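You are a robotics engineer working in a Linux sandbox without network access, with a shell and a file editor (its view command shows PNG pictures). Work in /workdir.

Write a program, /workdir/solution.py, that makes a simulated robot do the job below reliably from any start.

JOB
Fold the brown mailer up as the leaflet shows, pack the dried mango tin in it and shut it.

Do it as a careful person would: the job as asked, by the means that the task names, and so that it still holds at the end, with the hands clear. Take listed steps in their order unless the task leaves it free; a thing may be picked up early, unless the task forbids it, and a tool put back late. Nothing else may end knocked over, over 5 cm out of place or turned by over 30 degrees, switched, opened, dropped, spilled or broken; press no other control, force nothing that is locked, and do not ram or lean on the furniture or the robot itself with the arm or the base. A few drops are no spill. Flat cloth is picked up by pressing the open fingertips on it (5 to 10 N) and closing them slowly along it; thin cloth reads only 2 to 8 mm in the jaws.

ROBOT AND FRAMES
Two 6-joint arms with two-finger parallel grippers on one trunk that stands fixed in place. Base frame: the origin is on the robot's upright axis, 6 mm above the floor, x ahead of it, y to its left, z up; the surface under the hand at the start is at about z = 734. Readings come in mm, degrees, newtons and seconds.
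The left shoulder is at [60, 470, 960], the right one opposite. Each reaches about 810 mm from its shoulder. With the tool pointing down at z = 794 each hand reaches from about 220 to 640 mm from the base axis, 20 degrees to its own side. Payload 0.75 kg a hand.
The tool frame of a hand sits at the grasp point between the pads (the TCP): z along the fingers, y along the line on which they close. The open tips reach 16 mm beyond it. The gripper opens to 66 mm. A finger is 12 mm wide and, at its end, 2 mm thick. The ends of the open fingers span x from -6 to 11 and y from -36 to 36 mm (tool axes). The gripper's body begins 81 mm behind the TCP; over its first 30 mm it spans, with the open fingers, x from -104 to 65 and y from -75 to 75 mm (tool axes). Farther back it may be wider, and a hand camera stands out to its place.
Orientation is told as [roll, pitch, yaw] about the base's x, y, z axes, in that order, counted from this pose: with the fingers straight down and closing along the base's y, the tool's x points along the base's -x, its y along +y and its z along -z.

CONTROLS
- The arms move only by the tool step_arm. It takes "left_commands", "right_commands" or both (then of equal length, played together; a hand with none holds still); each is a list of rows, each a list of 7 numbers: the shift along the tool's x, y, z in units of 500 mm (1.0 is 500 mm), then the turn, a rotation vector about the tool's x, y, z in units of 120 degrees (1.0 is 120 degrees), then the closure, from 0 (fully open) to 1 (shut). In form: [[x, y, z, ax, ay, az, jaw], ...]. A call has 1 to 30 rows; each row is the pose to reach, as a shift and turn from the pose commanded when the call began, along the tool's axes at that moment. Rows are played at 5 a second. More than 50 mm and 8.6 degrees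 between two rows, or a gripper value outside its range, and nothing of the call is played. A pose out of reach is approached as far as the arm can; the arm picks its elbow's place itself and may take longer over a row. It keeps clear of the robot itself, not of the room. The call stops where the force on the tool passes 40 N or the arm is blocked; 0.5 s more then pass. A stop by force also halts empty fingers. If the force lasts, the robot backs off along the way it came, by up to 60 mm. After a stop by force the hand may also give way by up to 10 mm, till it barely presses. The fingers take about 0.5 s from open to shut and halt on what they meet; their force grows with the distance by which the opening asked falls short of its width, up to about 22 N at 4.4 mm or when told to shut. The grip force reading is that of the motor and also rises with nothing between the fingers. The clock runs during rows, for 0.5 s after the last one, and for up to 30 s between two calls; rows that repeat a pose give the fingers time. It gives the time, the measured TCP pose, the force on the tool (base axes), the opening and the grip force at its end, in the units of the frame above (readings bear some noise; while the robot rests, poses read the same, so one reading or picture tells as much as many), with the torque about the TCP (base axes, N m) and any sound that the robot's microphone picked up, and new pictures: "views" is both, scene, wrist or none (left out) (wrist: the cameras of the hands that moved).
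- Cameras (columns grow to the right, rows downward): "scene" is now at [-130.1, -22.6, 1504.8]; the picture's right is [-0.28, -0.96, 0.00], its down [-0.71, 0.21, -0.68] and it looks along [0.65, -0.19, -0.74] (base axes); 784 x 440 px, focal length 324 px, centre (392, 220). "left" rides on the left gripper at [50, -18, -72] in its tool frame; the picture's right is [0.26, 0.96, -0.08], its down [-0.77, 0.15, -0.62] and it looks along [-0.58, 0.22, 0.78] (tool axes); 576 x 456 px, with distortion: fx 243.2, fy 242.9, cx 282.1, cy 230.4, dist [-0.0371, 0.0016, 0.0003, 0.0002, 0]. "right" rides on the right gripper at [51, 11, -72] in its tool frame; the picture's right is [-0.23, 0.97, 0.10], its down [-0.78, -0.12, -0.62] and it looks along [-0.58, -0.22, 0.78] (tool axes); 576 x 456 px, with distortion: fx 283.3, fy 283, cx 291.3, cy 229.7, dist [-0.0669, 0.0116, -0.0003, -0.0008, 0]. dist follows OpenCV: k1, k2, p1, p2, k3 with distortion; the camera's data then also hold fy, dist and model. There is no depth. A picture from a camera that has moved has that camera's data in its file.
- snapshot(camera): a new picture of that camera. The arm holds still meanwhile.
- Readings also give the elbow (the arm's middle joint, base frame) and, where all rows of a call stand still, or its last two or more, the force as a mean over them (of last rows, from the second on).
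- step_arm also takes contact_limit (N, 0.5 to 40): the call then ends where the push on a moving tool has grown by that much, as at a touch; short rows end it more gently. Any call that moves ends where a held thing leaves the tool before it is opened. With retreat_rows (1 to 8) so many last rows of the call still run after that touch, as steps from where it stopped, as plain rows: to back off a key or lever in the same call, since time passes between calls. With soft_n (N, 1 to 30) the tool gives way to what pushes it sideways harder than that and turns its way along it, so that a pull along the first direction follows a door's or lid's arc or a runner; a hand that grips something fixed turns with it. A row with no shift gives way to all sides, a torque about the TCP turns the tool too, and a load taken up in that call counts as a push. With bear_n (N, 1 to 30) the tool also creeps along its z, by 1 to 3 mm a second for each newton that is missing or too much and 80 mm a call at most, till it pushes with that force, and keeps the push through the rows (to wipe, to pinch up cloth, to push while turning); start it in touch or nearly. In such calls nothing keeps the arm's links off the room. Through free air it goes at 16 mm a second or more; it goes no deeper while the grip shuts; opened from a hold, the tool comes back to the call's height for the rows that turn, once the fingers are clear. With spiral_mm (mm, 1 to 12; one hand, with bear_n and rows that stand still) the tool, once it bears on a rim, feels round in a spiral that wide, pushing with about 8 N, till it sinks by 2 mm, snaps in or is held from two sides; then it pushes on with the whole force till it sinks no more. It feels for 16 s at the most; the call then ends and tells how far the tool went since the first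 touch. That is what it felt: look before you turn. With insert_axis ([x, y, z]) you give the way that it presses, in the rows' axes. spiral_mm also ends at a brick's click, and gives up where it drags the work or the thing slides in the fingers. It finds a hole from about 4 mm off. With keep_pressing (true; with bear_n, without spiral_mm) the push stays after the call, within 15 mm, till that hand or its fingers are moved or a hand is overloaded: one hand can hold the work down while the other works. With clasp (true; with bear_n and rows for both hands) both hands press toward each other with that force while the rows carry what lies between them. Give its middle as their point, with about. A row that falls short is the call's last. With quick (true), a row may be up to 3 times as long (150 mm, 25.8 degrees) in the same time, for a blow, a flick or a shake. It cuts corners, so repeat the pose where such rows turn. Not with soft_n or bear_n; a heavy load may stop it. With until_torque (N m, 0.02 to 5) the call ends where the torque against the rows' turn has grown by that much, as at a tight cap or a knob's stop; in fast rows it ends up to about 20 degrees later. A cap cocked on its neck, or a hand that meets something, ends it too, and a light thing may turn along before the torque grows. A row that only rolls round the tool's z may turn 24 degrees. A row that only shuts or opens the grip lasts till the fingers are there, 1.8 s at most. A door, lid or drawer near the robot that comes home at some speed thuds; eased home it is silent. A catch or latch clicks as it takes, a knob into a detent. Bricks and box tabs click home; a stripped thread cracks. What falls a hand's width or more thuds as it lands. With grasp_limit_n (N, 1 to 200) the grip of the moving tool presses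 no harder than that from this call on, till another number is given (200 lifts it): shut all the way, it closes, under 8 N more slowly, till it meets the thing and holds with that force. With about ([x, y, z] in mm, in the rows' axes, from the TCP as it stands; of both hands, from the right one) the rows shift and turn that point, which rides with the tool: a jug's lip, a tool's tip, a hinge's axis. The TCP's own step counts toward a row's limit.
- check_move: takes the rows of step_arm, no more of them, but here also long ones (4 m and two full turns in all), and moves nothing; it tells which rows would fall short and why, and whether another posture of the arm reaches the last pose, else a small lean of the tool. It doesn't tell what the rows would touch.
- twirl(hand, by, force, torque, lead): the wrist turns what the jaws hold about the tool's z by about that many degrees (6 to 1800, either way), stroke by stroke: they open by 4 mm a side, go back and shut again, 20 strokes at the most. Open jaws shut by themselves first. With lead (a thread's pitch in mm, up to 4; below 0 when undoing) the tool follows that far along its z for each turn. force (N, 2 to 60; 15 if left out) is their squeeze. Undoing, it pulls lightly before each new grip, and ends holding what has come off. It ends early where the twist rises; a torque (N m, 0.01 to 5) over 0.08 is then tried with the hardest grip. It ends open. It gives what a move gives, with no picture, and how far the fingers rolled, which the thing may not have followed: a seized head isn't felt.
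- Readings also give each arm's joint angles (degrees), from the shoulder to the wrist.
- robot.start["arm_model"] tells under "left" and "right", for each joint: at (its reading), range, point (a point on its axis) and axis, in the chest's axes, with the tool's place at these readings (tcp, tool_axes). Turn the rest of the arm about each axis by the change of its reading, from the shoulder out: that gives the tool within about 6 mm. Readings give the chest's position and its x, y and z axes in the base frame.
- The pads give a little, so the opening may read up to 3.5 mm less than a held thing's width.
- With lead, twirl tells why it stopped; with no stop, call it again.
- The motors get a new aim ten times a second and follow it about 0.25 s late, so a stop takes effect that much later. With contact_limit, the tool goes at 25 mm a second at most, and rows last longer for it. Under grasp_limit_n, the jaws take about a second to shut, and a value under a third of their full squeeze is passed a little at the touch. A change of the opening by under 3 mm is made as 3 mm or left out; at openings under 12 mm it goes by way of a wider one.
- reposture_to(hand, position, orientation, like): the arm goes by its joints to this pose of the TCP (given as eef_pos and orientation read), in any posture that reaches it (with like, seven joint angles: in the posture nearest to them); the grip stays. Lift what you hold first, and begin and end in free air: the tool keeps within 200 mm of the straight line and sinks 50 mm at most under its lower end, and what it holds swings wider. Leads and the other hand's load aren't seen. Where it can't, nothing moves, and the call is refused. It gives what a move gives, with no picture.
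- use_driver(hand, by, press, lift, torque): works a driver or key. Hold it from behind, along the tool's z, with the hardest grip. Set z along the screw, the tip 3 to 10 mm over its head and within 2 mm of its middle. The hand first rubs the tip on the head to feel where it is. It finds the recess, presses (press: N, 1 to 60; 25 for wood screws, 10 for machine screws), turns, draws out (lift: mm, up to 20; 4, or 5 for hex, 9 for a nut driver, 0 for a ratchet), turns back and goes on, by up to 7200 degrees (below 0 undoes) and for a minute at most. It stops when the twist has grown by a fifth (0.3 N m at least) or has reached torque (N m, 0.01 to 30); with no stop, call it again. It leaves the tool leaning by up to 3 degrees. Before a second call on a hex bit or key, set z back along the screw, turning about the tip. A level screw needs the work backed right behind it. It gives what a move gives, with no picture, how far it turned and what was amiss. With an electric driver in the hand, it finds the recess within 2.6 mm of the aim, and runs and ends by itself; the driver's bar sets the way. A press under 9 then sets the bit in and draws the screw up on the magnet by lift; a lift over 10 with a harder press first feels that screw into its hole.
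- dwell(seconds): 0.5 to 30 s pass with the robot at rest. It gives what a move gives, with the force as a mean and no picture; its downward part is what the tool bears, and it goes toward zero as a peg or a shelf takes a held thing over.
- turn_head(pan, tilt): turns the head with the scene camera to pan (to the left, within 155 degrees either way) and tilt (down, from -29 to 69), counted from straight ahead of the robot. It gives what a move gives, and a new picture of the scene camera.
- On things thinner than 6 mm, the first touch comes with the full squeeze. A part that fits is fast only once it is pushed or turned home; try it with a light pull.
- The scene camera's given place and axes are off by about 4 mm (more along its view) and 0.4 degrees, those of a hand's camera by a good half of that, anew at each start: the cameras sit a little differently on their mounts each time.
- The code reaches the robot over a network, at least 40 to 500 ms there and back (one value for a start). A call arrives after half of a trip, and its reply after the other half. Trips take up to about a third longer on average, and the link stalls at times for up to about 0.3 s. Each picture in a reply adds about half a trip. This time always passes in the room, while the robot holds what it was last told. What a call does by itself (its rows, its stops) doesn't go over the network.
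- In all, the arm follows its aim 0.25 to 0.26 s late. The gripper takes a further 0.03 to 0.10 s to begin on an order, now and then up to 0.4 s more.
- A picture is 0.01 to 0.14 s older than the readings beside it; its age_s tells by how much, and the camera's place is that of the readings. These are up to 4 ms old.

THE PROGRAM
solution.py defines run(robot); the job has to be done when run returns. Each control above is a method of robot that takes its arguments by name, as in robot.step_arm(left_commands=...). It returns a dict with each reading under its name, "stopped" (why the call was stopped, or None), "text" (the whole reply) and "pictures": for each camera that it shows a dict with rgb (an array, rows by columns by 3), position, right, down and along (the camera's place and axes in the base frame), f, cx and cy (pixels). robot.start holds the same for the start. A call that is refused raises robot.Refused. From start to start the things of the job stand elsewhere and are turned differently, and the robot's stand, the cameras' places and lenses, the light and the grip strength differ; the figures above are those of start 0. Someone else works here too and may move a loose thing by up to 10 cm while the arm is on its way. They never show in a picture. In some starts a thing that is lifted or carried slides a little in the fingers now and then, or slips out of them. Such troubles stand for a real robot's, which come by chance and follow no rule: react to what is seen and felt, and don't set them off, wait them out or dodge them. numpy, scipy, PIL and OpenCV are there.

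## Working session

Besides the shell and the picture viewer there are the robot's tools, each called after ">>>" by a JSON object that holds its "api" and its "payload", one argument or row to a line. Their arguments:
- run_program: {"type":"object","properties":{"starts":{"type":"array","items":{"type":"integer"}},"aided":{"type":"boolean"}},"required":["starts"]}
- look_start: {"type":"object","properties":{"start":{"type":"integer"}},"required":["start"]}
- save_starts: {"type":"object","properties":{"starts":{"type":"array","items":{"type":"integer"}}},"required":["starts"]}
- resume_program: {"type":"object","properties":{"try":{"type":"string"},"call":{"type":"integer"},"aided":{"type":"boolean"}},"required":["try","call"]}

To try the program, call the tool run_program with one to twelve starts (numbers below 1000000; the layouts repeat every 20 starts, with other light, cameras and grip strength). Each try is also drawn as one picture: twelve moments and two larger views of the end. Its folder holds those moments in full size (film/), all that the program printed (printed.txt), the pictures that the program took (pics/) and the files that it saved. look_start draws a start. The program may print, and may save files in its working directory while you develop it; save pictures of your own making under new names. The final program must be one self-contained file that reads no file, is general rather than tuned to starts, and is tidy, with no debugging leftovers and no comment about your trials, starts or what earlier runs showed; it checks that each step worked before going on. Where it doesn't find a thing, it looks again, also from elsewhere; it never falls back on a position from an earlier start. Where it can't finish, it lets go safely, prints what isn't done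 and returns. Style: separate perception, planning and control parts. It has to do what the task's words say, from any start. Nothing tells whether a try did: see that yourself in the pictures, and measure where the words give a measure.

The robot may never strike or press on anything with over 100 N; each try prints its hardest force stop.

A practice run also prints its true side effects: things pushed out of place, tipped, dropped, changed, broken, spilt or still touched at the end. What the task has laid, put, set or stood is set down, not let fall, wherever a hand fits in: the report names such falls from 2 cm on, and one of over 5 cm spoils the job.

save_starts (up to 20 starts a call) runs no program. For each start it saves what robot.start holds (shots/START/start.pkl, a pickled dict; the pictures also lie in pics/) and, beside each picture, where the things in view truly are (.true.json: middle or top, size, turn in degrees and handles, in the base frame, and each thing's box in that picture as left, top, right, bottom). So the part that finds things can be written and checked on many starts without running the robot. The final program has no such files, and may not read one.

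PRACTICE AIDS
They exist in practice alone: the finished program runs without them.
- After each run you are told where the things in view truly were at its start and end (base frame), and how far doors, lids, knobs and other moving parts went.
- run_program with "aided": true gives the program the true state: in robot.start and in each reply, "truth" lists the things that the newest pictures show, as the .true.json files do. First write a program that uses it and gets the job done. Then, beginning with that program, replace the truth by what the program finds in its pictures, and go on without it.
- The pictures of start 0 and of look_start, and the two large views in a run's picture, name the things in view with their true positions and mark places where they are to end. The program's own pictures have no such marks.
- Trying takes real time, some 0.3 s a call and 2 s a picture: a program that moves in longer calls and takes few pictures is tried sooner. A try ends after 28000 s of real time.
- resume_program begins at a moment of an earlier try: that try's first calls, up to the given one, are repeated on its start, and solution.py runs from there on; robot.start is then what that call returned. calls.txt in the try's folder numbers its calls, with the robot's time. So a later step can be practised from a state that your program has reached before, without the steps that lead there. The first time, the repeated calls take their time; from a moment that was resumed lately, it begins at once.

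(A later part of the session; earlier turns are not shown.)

```bash
cd /workdir && wc -l src/*.py && cat src/10_base.py src/50_plan.py src/55_choose.py
```

```text
    74 src/10_base.py
   155 src/20_mailer.py
    92 src/30_arm.py
   314 src/40_belief.py
   218 src/45_find.py
    62 src/47_eyes.py
   242 src/50_plan.py
   266 src/55_choose.py
   178 src/60_control.py
   462 src/70_job.py
    12 src/80_run.py
  2075 total
"""Fold the mailer, pack the tin and shut the lid.  Units: mm, degrees, newtons.

Parts: models (mailer, arm), perception, planning, control, and the job itself.
"""
import re
from collections import Counter, namedtuple
from contextlib import suppress
from copy import copy
from functools import lru_cache, partial
from itertools import product

import cv2
import numpy as np
from scipy.spatial.transform import Rotation

X, Y, Z = np.eye(3)
RAD = np.pi / 180
norm = np.linalg.norm


def sin(angle):
    return np.sin(np.radians(angle))


def cos(angle):
    return np.cos(np.radians(angle))


def atan2(y, x):
    return np.degrees(np.arctan2(y, x))


def acos(value):
    return np.degrees(np.arccos(np.clip(value, -1, 1)))


def wrap(angle, period=360):
    return (angle + period / 2) % period - period / 2


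def unit(vector):
    return vector / np.maximum(norm(vector, axis=-1, keepdims=True), 1e-9)


def dot(a, b):
    return (a * b).sum(-1)


def turn(vector):
    """Rotation matrices of rotation vectors."""
    vector = np.asarray(vector, float)
    return Rotation.from_rotvec(vector.reshape(-1, 3) * RAD).as_matrix().reshape(vector.shape + (3,))


def about(axis, angle):
    return turn(np.multiply.outer(angle, axis))


def turn_between(first, second):
    return Rotation.from_matrix(second @ first.T).as_rotvec() / RAD


def apply(matrix, vector):
    return (matrix @ np.asarray(vector, float)[..., None])[..., 0]


def grid(*axes):
    return np.stack(np.meshgrid(*axes, indexing='ij'), -1).reshape(-1, len(axes)).astype(float)


class Setback(Exception):
    """A step did not go as planned; it may be tried again."""


# ======================================================================================
# Planning: the paths of the fingers, in the mailer's own frame
# ======================================================================================
HOLD, FEEL, CREASE_TORQUE = 20., 4., 1.3
HOVER, AJAR = 25., 7.
WALL_RADIUS, EARS_TOUCH = 38., 136.
EARS = [(ear, side) for side in (1, -1) for ear in ('front ear', 'back ear')]
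LID_UP = {'back': 7, 'lid': 3}
WALLS_UP = {'front': 87, 'back': 77, 'lid': -12, 'tuck': 50, **dict(zip(EARS, (-12, -4) * 2))}


def attitude(hand, heading=0., lean=0., back=0., spin=0.):
    """Tool axes: leaning to the hand's own side and back toward the robot, then turned by heading."""
    s = SIDE[hand]
    return about(Z, heading) @ about(X, -s * lean) @ about(Y, -back) @ about(Z, -s * spin) * [-1, 1, -1]


def rest_pose(hand):
    return Pose(np.array([270, 370 * SIDE[hand], 975.]), attitude(hand, spin=70), OPEN)


def watch_pose(hand, focus):
    return Pose(np.array([max(focus[0] - 25, 290), focus[1] + 190 * SIDE[hand], focus[2] + 180]),
                attitude(hand, 0, 34, -3, 70), OPEN)


def hand_at(mailer, direction):
    """The hand on the side to which this direction of the mailer points."""
    return 'left' if (mailer.axes @ direction)[1] > 0 else 'right'


def in_world(pose, mailer):
    return Pose(mailer.world(pose.p), mailer.axes @ pose.R, pose.gap, mailer.axes @ pose.push)


def in_mailer(pose, mailer):
    return Pose(mailer.local(pose.p), mailer.axes.T @ pose.R, pose.gap, mailer.axes.T @ pose.push)


def shifted(pose, shift):
    return Pose(pose.p + shift, pose.R, pose.gap)


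def tin_grip(hand, place, height, lean):
    """Across the tin's width, leaning along its length."""
    R = attitude(hand, place[2] - 90, lean, spin=90)
    return Pose(np.r_[place[:2], height + 21] + 11 * R[:, 2], R, OPEN)


class Hinge:
    """Polar coordinates round one crease, at some place along it."""

    def __init__(self, mailer, name, along):
        own, panel = mailer.unplaced(), PANELS[PANEL[name]]
        self.centre = own.locate(panel.parent, panel.pivot + along * abs(np.cross(panel.out, Z)))
        self.out, self.up = own.R[panel.parent] @ panel.out, own.R[panel.parent][:, 2]
        self.torque = CREASE_TORQUE * np.ptp(panel.outline @ np.cross(panel.out, Z)[:2])

    def radial(self, angle):
        return cos(angle) * self.out + sin(angle) * self.up

    def at(self, radius, angle, behind=0.):
        return self.centre + radius * self.radial(angle) - behind * self.radial(angle + 90)


def spatula(hand, out, tip, gap=OPEN, push=np.zeros(3), lean=54, back=0):
    """A hand that leans toward out, with the tip of its lower finger at tip."""
    R = attitude(hand, atan2(out[1], out[0]) - 90 * SIDE[hand], lean, back)
    return Pose(tip - SIDE[hand] * R[:, 1] * gap / 2, R, gap, push)


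def prise_paths(hand, lean, force):
    """Slide along the table against the end of the flat lid; lift it by friction; let go."""
    hinge, lever, arc = Hinge(FLAT, 'back', 0), 210, 160

    def pose(beyond, rise, inward=0., upward=0., lean=lean):
        angle = rise / lever / RAD
        return spatula(hand, Y, hinge.at(lever + beyond, angle), lean=lean,
                       push=upward * hinge.radial(angle + 90) - inward * hinge.radial(angle))

    lift = [pose(-5, 2 * share - 1, force, FEEL * (share - 1)) for share in np.linspace(.2, 1, 6) ** 2]
    lift += [pose(-5 - 2 * share, arc * share, force, hinge.torque / lever * min(4 * share, 1))
             for share in np.linspace(np.sqrt(2.5 / arc), 1, 9) ** 2]
    return [pose(9, 0, 0, -FEEL), pose(-5, -1, force, -FEEL)], lift, [pose(14, arc * .9), pose(16, 22, lean=54)]


def bending_path(hand, mailer):
    """Reach under the creased tuck and bend the lid farther up."""
    hinge = Hinge(mailer, 'back', 0)
    path = [spatula(hand, Y, hinge.at(radius, 0) + 3 * Z) for radius in (215, 156)]
    return path + fold_path(hand, hinge, 148, 10, 38, gap=OPEN) + [spatula(hand, Y, hinge.at(radius, 7)) for radius in (150, 225)]


def chain_path(hand, mailer):
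    """Lift the end of the lid till the hand fits under it; then get down to its crease, where a push bends the back wall."""
    hinge = Hinge(mailer, 'back', 14)
    return ([spatula(hand, Y, hinge.at(radius, 0) + 4 * Z, AJAR) for radius in (195, 153)]
            + fold_path(hand, hinge, 148, 12, 76)
            + [spatula(hand, Y, hinge.at(radius, angle), AJAR) for radius, angle in ((108, 46), (72, 25))]
            + [fold_pose(hand, hinge, radius, angle) for radius, angle in ((63, 30), (60, 50), (54, 70), (WALL_RADIUS, 90))])


def wall_pinch(hand, mailer, lean=0):
    """Astride the top of the front wall."""
    top = Hinge(mailer, 'front', -45 * SIDE[hand]).at(54, mailer['front'])
    return Pose(top - 20 * Z, attitude(hand, 90, lean, spin=90), 0)


def tilted(pose, side):
    """Lift the mailer a little, one of its sides more than the other."""
    return Pose(pose.p + 15 * Z, about(Y, -3 * side) @ pose.R, pose.gap)


def ear_path(hand, mailer, ear):
    """Come down behind an ear, sweep it far enough round to spring back square, and leave upward."""
    hinge = Hinge(mailer, ear, 76 if ear[0] == 'back ear' else -76)
    out, path = ear[1] * X, []
    for angle in np.linspace(mailer[ear] - 22, 162, 12):
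        back = np.interp(angle, (30, 120), (0, 15) if ear[0] == 'back ear' else (18, 0))
        tip = np.r_[hinge.at(40, angle, 2 + 4 * abs(cos(angle)))[:2], np.interp(angle, (0, 80, 160), (11, 16, 13))]
        path.append(spatula(hand, out, tip, AJAR, hinge.radial(angle + 90) * hinge.torque / 40, 48, back))
    return [shifted(path[0], 30 * (Z + out))] + path + [shifted(path[-3], 50 * Z + 10 * out)]


def clamp_path(hand, mailer, side):
    """Pinch one back ear, bare or inside its wall, and push it down to draw the back wall upright; ease off; let go."""
    ear, first, path = PANEL['back ear', side], mailer['back'], []
    R = FLAT.bent({'back': 90, ('back ear', side): 90}).R[ear].T @ attitude(hand, 90 - 90 * side - 90 * SIDE[hand], 0, 32)
    for wall, rise, gap, down in ((0, 50, 36, 0), (0, 0, 36, 0), (0, 0, 0, 0), (88, 0, 0, 4), (88, 0, 0, 14),
                                  (85, -3, 0, 0), (85, -3, 36, 0), (85, 55, 36, 0)):
        own = mailer.unplaced().bent({'back': max(wall, first)})
        path.append(Pose(own.locate(ear, [120 * side, 77, CARD / 2]) + rise * Z, own.R[ear] @ R, gap, -down * Z))
    return path


def loosen_path(hand, side):
    """Reach under a side that is held off the table, and bend it so that it stays off."""
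    hinge, out = Hinge(FLAT, ('outer', side), -30), side * X
    path = [spatula(hand, out, hinge.at(radius, 0) + 3 * Z) for radius in (132, 96)]
    return path + fold_path(hand, hinge, 94, 14, 55, gap=OPEN) + [spatula(hand, out, hinge.at(135, 32))]


def standing_path(hand, mailer, side):
    """Stand a side up: by its far part while it is straight, by its outer wall once it is bent."""
    hinge, out = Hinge(FLAT, ('outer', side), -20), side * X
    if mailer['top', side] + mailer['inner', side] > 35:
        path = fold_path(hand, hinge, 37, mailer['outer', side], 80, gap=OPEN)
        return [shifted(path[0], 40 * out)] + path
    return [spatula(hand, out, hinge.at(radius, 0) + 5 * Z, AJAR) for radius in (135, 100)] + [
        fold_pose(hand, hinge, radius, angle) for radius, angle in ((90, 20), (82, 45), (78, 68), (70, 88))]


def rolling_paths(hand, side):
    """Astride a standing side: tip its upper part over; roll that down and squeeze; rock it, should its tabs
    catch on the floor; stroke them into the slots; let go."""
    def astride(*rows):
        return [spatula(hand, side * X, np.array([u * side, v, z]), gap, -push * side * X - down * Z, lean, back)
                for u, v, z, gap, lean, back, push, down in rows]

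    return (astride((92, -20, 37, 55, 54, 0, 3, 0), (92, -20, 30, 51, 32, 6, 3, 2), (92, -20, 30, 51, 32, 6, 1, 2)),
            astride((92, -18, 27, 45, 18, 12, 1, 2), (92, -15, 21, 42, 8, 17, .5, 2), (92, -14, 13, 34, 3, 17, 0, 2),
                    (92, -14, 12, 20, 2, 17, 0, 1), (88, -14, 12, 0, 0, 17, 0, 1)),
            astride((88, -14, 13, 0, 9, 17, 0, 0), (88, -14, 12, 0, 0, 17, 0, 1)),
            astride((88, -14, 11, 0, 0, 17, 0, 10), (88, -12, 6, 0, 0, 17, 0, 16)),
            astride((100, -12, 9, 24, 0, 17, 0, 0), (112, -12, 11, OPEN, 0, 17, 0, 0), (112, -20, 95, OPEN, 4, 17, 0, 0)))


def seat_path(hand, side):
    """Press on the inner edge of a rolled side wall's top with the back of a finger; its tip could wedge in the crease."""
    return [spatula(hand, side * X, np.array([72 * side, 0, z]), 0, -down * Z, 45, 10) for z, down in ((78, 0), (52, 8), (50, 27))]


def prop_path(hand, side):
    """Press on the floor, then straighten up till the side of the gripper props the lid."""
    return [Pose(np.array([4 * side, -10, CARD + 1]), attitude(hand, 90 - 90 * side - 90 * SIDE[hand], 20, back, 90), 0, -HOLD * Z)
            for back in (13, 0)]


def wing_path(hand, mailer, side):
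    """Reach behind a wing and sweep it round, following the lid as it gives way; then come back out."""
    def pose(angle, radius, load):
        lid = min(mailer['lid'], np.interp(angle, (95, 160), (mailer['lid'], -30)))
        hinge = Hinge(mailer.bent({'lid': lid}), ('wing', side), 165)
        return spatula(hand, side * X, hinge.at(radius, angle, 2 + 5 * abs(cos(angle))), AJAR,
                       load * hinge.radial(angle + 90) * hinge.torque / radius, 56, np.interp(angle, (60, 140), (0, 12)))

    first = mailer['wing', side] - 25
    path = [pose(angle, np.interp(angle, (90, 160), (31, 35)), k > 0) for k, angle in enumerate(np.linspace(first, 160, 13))]
    return [shifted(path[0], 35 * side * X)] + path, [pose(120, 34, 0), pose(80, 34, 0), pose(40, 60, 0)]


def packing_path(grip, side):
    """Take the tin low to the side of the tray, just over the wall, tilted clear of the lid, and down to the floor."""
    return [Pose(grip.p + [u * side, v, z], about(X, tilt) @ grip.R, 0, -down * Z) for u, v, z, tilt, down in (
        (185, -12, 16, 0, 0), (175, -12, 72, 9, 0), (0, -12, 72, 9, 0), (0, -8, 35, 5, 0), (0, -2, 12, 1, 0), (0, -1, CARD, 0, 6))]


def lid_pose(hand, tip, gap, tilt, lean, push=np.zeros(3)):
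    """Jaws across the lid's creases, with the tip of the front finger at tip."""
    R = about(X, tilt)
    return Pose(tip + R[:, 1] * gap / 2, R @ attitude(hand, 90, lean, spin=90), gap, push)


def shutting_path(hand, mailer):
    """Come down astride the lid's end so that one finger bends the tuck in; take both down till the tuck is inside."""
    path = []
    for lid, tuck, gap, tilt, lean, down in (
            (mailer['lid'], mailer['tuck'], 55, 4, 32, 0), (-8, 80, 55, 2, 30, 2), (-5, 102, 50, 0, 27, 4),
            (2, 118, 34, 0, 25, 5), (16, 120, 34, 0, 22, 5), (30, 120, 36, 2, 18, 4), (45, 120, 36, 15, 15, 3),
            (58, 120, 36, 28, 12, 2), (70, 116, 38, 38, 10, 2)):
        tip = Hinge(mailer.bent({'lid': lid}), 'tuck', -15 * SIDE[hand]).at(33, tuck, 2)
        path.append(lid_pose(hand, tip, gap, tilt, lean, -down * Z))
    return [shifted(path[0], 25 * Z)] + path


def pressing_path(hand):
    """Swing the front finger off the tuck while the other one presses the lid home."""
    return [lid_pose(hand, np.array([-15 * SIDE[hand], v, z]) - about(X, tilt)[:, 1] * gap, gap, tilt, 12, -down * Z)
            for v, z, gap, tilt, down in ((-17, 77, 40, 22, 3), (-19, 71, 54, 6, 4), (-22, 57, 56, 0, 6), (-22, 55, 56, 0, 14))]


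def braced(holder, path, share=.5):
    """The holding hand pushes back against a share of what the working hand pushes along the table."""
    return [holder._replace(push=holder.push - share * pose.push * [1, 1, 0]) for pose in path]


def fold_pose(hand, hinge, radius, angle, gap=AJAR):
    """Push a flap round its crease, against its spring."""
    return spatula(hand, hinge.out, hinge.at(radius, angle, 2), gap, hinge.radial(angle + 90) * hinge.torque / radius)


def fold_path(hand, hinge, radius, first, last, count=None, gap=AJAR):
    angles = np.linspace(first, last, count or int(abs(last - first) / 15) + 2)
    return [fold_pose(hand, hinge, radius, angle, gap) for angle in angles]


def overfold_path(hand, hinge):
    """Bend a wall far enough inward to spring back upright; toward the end its ears ride up on the side walls."""
    path = fold_path(hand, hinge, WALL_RADIUS, EARS_TOUCH, 150, 4)
    return [pose._replace(push=pose.push * load) for pose, load in zip(path, (1, 1.5, 1.8, 1.8))]


# ======================================================================================
# Planning: choosing among poses and places.  A cost of 0 is roomy; one of 100 is tight.
# ======================================================================================
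BLANK_MIDDLE = np.array([0, 55., 0])
WORK_X, TIN_CLEAR_OF_DECK = 390., DECK_EDGE + 78
NO_POINTS = np.zeros((0, 3))
RAISED_FIRST = MOVED_BY[EDGE_PANEL, PANEL['front']] | MOVED_BY[EDGE_PANEL, PANEL['back']]


def lack(distance, margin):
    return np.maximum(margin - distance, 0) ** 2


def squared(mailer):
    """The mailer midway between the arms, at the nearest quarter turn."""
    yaw = mailer.yaw - wrap(mailer.yaw, 90)
    return mailer.placed(WORK_X, -65 * cos(yaw), yaw)


def remoteness(mailer, goal):
    miss = np.r_[(mailer.world(BLANK_MIDDLE) - goal.world(BLANK_MIDDLE))[:2], wrap(mailer.yaw - goal.yaw)]
    return norm(miss / [25, 15, 4]) ** 2


def thinned(points, spacing=10):
    return points[np.unique(np.round(points / spacing), axis=0, return_index=True)[1]]


def body(hand, pose):
    return hand_points(hand, round(pose.gap)) @ pose.R.T + pose.p


def strain(hand, p, R):
    """The cost of nearing the joints' limits, a straight wrist or a straight arm."""
    q, spare = solve_joints(hand, p, R)
    room = np.minimum(q - JOINT_LOW, JOINT_HIGH - q)
    return lack(room * [1, 2, 1, .5, 1, 1], 15).sum(-1) + lack(abs(q[..., 4]), 18) + lack(spare, 15)


def crowding(hand, pose, points, margin, fingers=True):
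    """The cost of a hand's nearing these points."""
    points = (points - pose.p) @ pose.R
    points = points[(abs(points - [-20, 0, -125]) < np.add([88, 76, 125], margin)).all(1)]
    boxes = hand_boxes(hand, round(pose.gap))[0 if fingers else 8:]
    nearest = box_distance(points, boxes).min(initial=margin)
    return lack(nearest, margin) + 20 * lack(nearest, 6)


def slid(mailer, shift, yaw):
    """The mailer shifted, and turned about the middle of its blank."""
    turned = mailer.placed(0, 0, mailer.yaw + yaw)
    return mailer.placed(*(mailer.world(BLANK_MIDDLE) + shift - turned.world(BLANK_MIDDLE))[:2], turned.yaw)


class Planner:
    def __init__(self, belief):
        self.belief = belief

    def tin_points(self, place=None):
        place = self.belief.tin if place is None else place
        if place is None:
            return NO_POINTS
        return on_table(place, self.belief.x[2], grid(np.linspace(-.5, .5, 7), [-.5, 0, .5], [0, .5, 1]) * TIN)

    def room(self, hand, pose):
        """The cost of a hand's nearing the table, the robot's deck or the leaflet."""
        points, height, site = body(hand, pose), self.belief.x[2], self.belief.site
        cost = lack(points[32:, 2].min() - height, 12) + lack(box_distance(points, DECK).min(), 20)
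        return cost + (lack(site.from_leaflet(points, height).min(), 25) if site else 0)

    def effort(self, hand, poses):
        return max(strain(hand, pose.p, pose.R) + self.room(hand, pose) for pose in poses)

    def footing(self, mailer):
        """The cost of the mailer's nearing the leaflet or the table's edge."""
        site, rim = self.belief.site, mailer.locate(EDGE_PANEL[::4], EDGE_POINT[::4])
        inland = site.inland(rim)
        return (lack(site.from_leaflet(rim, mailer.origin[2]).min(), 20) + lack(inland, 20).mean() / 20
                + lack(inland[EDGE_PANEL[::4] == 0].min(), 20) / 10)

    def route(self, hand, start, goal, obstacles):
        """Poses between which the arm can swing by its joints from start to goal."""
        lifts = np.multiply([(0, 0, 0), (0, 0, 45), (0, 70, 20), (0, 20, 100), (-45, 0, 85), (0, 100, 160)], [1, SIDE[hand], 1])
        stops = [shifted(pose, lift) for pose in (start, goal) for lift in lifts]

        @lru_cache(maxsize=None)
        def leg(first, second):
            a, b, total = stops[first], stops[second], 0
            (qa, _), (qb, _) = solve_joints(hand, a.p, a.R), solve_joints(hand, b.p, b.R)
            for share in np.linspace(0, 1, int(norm(b.p - a.p) / 15 + norm(qb - qa) / 15) + 2)[1:-1]:
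                chain = Chain(hand, qa + (qb - qa) * share)
                pose = Pose(chain.tip, chain.R, a.gap + (b.gap - a.gap) * share)
                total += (self.room(hand, pose) + crowding(hand, pose, obstacles, 20) + 1
                          + lack(body(hand, pose)[:, 2].min() - self.belief.x[2], 12))
            return total + strain(hand, b.p, b.R) / 10 * (first != second)

        last = len(lifts)
        way = min(([0, i, last + k, last] for i, k in product(range(last), repeat=2)),
                  key=lambda way: sum(map(leg, way, way[1:])) + 3 * len(set(way)))
        return [stops[k] for k in dict.fromkeys(way)][1:]

    def holder(self, hand, spots, states, other_poses):
        """How to press on one of these spots, clear of the other hand and of the card as it moves."""
        mailer = states[0]
        other = thinned(np.vstack([body(OTHER[hand], in_world(pose, mailer)) for pose in other_poses]))
        card = thinned(np.vstack([state.surface() for state in states] + [self.tin_points()]))
        card = card[card[:, 2] > mailer.origin[2] + 10]

        def cost(pose):
            pose = in_world(pose, mailer)
            return (self.effort(hand, [pose, shifted(pose, HOVER * Z)]) + crowding(hand, pose, other, 30) / 4
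                    + crowding(hand, pose, card, 16) / 2)

        options = [Pose(np.r_[spot, CARD + 1], attitude(hand, -mailer.yaw, lean, back), 0, -HOLD * Z)
                   for spot, lean, back in product(spots, (40, 30, 20, 10, 0), (0, 15))]
        return min(options, key=cost)

    def drag(self, goal):
        """The next stroke that slides the flat blank toward goal: a spot for each hand, and the blank's states."""
        mailer = self.belief.mailer
        shift, yaw = goal.world(BLANK_MIDDLE) - mailer.world(BLANK_MIDDLE), wrap(goal.yaw - mailer.yaw)
        spots = np.vstack([grid([-60, 0, 60], [-84, -30, 30, 83, 135, 195], [CARD + 1]),
                           grid([-112, 112], [-81, -30, 30, 81], [CARD + 1])])
        apart, options = norm(spots[:, None] - spots, axis=-1), []
        soles = np.array([norm(PANELS[k].outline - spot[:2], axis=1).mean() for k, spot in zip(panel_at(spots), spots)])
        slip = (soles[:, None] + soles) / (apart + 1)
        for share, angle in product((1, .5, 0), {np.clip(yaw, -most, most) for most in (110, 80, 50, 25, 0)}):
            states = [slid(mailer, shift * share * t, angle * t) for t in np.linspace(0, 1, 13)]
            lagging = [slid(mailer, shift * share * t, angle * t / 2) for t in (.25, .5, .75, 1)]
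            cost = max(map(self.footing, states[1:] + lagging)) - share * norm(shift) - 2.5 * abs(angle)
            single = {hand: np.array([self.effort(hand, [drag_pose(hand, state, spot) for state in states[::6]])
                                      + sum(lack(self.belief.site.inland(state.world(spot)), 30) for state in states[::6])
                                      for spot in spots]) for hand in HANDS}
            y = np.array([state.world(spots)[:, 1] for state in states])
            pairs = (single['left'][:, None] + single['right'] + lack((y[:, :, None] - y[:, None]).min(0), 80)
                     + lack(apart, 170) / 50 + slip * (abs(angle) + 10) / 2)
            left, right = np.unravel_index(pairs.argmin(), pairs.shape)
            options.append((cost + pairs.min(), {'left': spots[left], 'right': spots[right]}, states))
            for hand in HANDS if angle == 0 else ():
                alone = single[hand] + norm(spots - BLANK_MIDDLE, axis=1) / 20
                options.append((cost + alone.min() + 30, {hand: spots[alone.argmin()]}, states))
        return min((option for option in options if norm(option[2][-1].state - mailer.state) > 1),
                   key=lambda option: option[0])[1:]

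    def cramp(self, mailer, trials, tin, enough=np.inf):
        """The cost of taking the trial poses where the mailer lies, summed till it is enough."""
        rim = mailer.locate(EDGE_PANEL, EDGE_POINT)
        cost = (remoteness(mailer, squared(mailer)) + self.footing(mailer) + lack(rim[RAISED_FIRST, 0].min() - DECK_EDGE, 25)
                + lack(norm(rim[::4, None] - tin, axis=-1).min(initial=25), 25))
        for hand, pose in trials:
            if cost < enough:
                pose = in_world(pose, mailer)
                cost += (self.effort(hand, [shifted(pose, dx * X) for dx in (-8, 8)]) + crowding(hand, pose, tin, 25)) / 3
                cost += lack(self.belief.site.inland(pose.p), 35) * (pose.push[2] <= -FEEL)
        return cost

    def station(self, mailer, trials, tin=NO_POINTS, least=np.inf):
        """The cost and the state of the mailer's best place for these trials; no state if none costs under least."""
        home, best = squared(mailer), None
        for yaw in (0, -8, 8, -16, 16, -24, 24):
            poses = trials(slid(home, 0, yaw))
            for shift in sorted(grid(np.arange(-90, 121, 15), np.arange(-120, 121, 20), [0]), key=norm):
                state = slid(home, shift, yaw)
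                if remoteness(state, home) < least and (cost := self.cramp(state, poses, tin, least)) < least:
                    least, best = cost, state
        return least, best

    def crosswise_station(self):
        """Where the flat blank should lie: with its lid toward one arm and its front toward the other."""
        mailer = self.belief.mailer
        options = [self.station(mailer.placed(0, 0, yaw), crosswise_trials) for yaw in (0, 180)]
        return min(options, key=lambda option: option[0] + abs(wrap(option[1].yaw - mailer.yaw)) / 3)[1]

    def lengthwise_stations(self):
        """Where the tray will lie, with its front toward the robot, for each of the later steps; with their trials."""
        tray = self.belief.mailer.bent(WALLS_UP).placed(0, 0, -90)
        steps = [partial(ear_trials, ear) for ear in EARS] + [partial(*pair) for pair in product((side_trials, wing_trials), (-1, 1))]
        return [(self.station(tray, trials)[1], trials) for trials in steps + [lid_trials]]

    def roomier_station(self, trials):
        """A place for the tray that is clearly better for these trials than where it lies, or None."""
        mailer, tin = self.belief.mailer, self.tin_points()
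        state = self.station(mailer, trials, tin, self.cramp(mailer, trials(mailer), tin) - 30)[1]
        return state if state and remoteness(mailer, state) > .5 else None

    def tin_grips(self, places):
        """The ways of holding the tin at each of these places in turn, cheapest first: cost, hand, poses."""
        options = []
        for hand, flip, lean in product(HANDS, (0, 180), (-20, 0, 10, 20, 30)):
            poses = [tin_grip(hand, place + flip * Z, self.belief.x[2], lean) for place in places]
            rolls = [solve_joints(hand, pose.p, pose.R)[0][5] for pose in poses]
            cost = self.effort(hand, poses + [shifted(pose, 70 * Z) for pose in poses])
            options.append((cost + abs(lean) / 5 + np.abs(rolls).max() / 30 + lack(-np.ptp(rolls), -150), hand, flip, lean))
        return min(options)

    def parking(self, stations):
        """A place for the tin, out of the way of the work at these stations and handy for packing; None if it is there."""
        site, tin, height = self.belief.site, self.belief.tin, self.belief.x[2]
        states = [self.belief.mailer] + [state for state, _ in stations]
        box = states[-1].state[[0, 1, 3]]
        busy = [slid(a, (b.world(BLANK_MIDDLE) - a.world(BLANK_MIDDLE)) * t, wrap(b.yaw - a.yaw) * r).surface()
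                for a, b in zip(states[:2], states[1:]) for t, r in grid(np.linspace(0, 1, 4), np.linspace(0, 1, 7))]
        for state, trials in stations:
            busy += [state.surface()] + [body(hand, in_world(pose, state)) for hand, pose in trials(state)]
        busy = thinned(np.vstack(busy), 25)
        busy = busy[busy[:, 2] < height + 70]

        def hindrance(place):
            near = box_distance((busy - np.r_[place[:2], height]) @ about(Z, place[2]), TIN_BOX).min()
            return lack(near, 40) / 4 + lack(site.from_leaflet(tin_corners(place, height), height).min(), 30)

        def handling(place):
            return min(self.tin_grips([place, box + flip * Z])[0] for flip in (0, 180))

        if hindrance(tin) + handling(tin) < 60:
            return None
        places = grid(np.arange(TIN_CLEAR_OF_DECK, 620, 25), np.arange(-500, 501, 25), tin[2] + np.arange(-90, 90, 22.5))
        places = places[(site.inland(places) > 40) & (norm((places - box)[:, :2], axis=1) > 220)]
        costs = np.array([hindrance(place) + lack(site.inland(tin_corners(place, height)).min(), 45) / 4
                          + norm((place - tin) / [25, 25, 15]) for place in places])
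        return places[min(np.argsort(costs)[:40], key=lambda k: costs[k] + handling(places[k]) + self.tin_grips([tin, places[k]])[0])]


def drag_pose(hand, mailer, spot):
    return Pose(mailer.world(spot), attitude(hand, lean=35), 0, -12 * Z)


def crosswise_trials(mailer):
    """The farthest poses that creasing the tuck and raising the walls ask for."""
    front, back = hand_at(mailer, -Y), hand_at(mailer, Y)
    return [(back, spatula(back, Y, 280 * Y)), (back, overfold_path(back, Hinge(FLAT, 'back', 24))[-1]),
            (front, spatula(front, -Y, -125 * Y)), (front, overfold_path(front, Hinge(FLAT, 'front', 24))[-1]),
            (back, spatula(back, Y, 276 * Y, 0, -FEEL * Z)), (front, Pose(165 * Y, attitude(front, -mailer.yaw, 40), 0, -HOLD * Z))]


def ear_trials(ear, mailer):
    hand = hand_at(mailer, ear[1] * X)
    return [(hand, pose) for pose in ear_path(hand, mailer, ear)[:-1:4]]


def side_trials(side, mailer):
    hand = hand_at(mailer, side * X)
    return [(hand, loosen_path(hand, side)[0]), (hand, rolling_paths(hand, side)[3][-1]),
            (OTHER[hand], clamp_path(OTHER[hand], mailer, -side)[3]), (OTHER[hand], wall_pinch(OTHER[hand], mailer, 10))]


def wing_trials(side, mailer):
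    hand = hand_at(mailer, side * X)
    return [(hand, pose) for pose in wing_path(hand, mailer, side)[0][::13]] + [(OTHER[hand], prop_path(OTHER[hand], -side)[0])]


def lid_trials(mailer):
    hand = 'left' if mailer.origin[1] > 0 else 'right'
    return [(hand, pose) for pose in shutting_path(hand, mailer)[::3] + pressing_path(hand)[-1:]]


def drag_paths(spots, states):
    """Each hand presses on its spot, pulls along against the table's friction and keeps the blank taut."""
    paths, middle = {}, np.mean(list(spots.values()), 0)
    for hand, spot in spots.items():
        paths[hand] = [drag_pose(hand, b, spot)._replace(
            push=4 * unit(b.world(spot) - a.world(spot)) + b.axes @ unit(spot - middle) * 1.5 - 12 * Z)
            for a, b in zip(states, states[1:])]
    return paths
```

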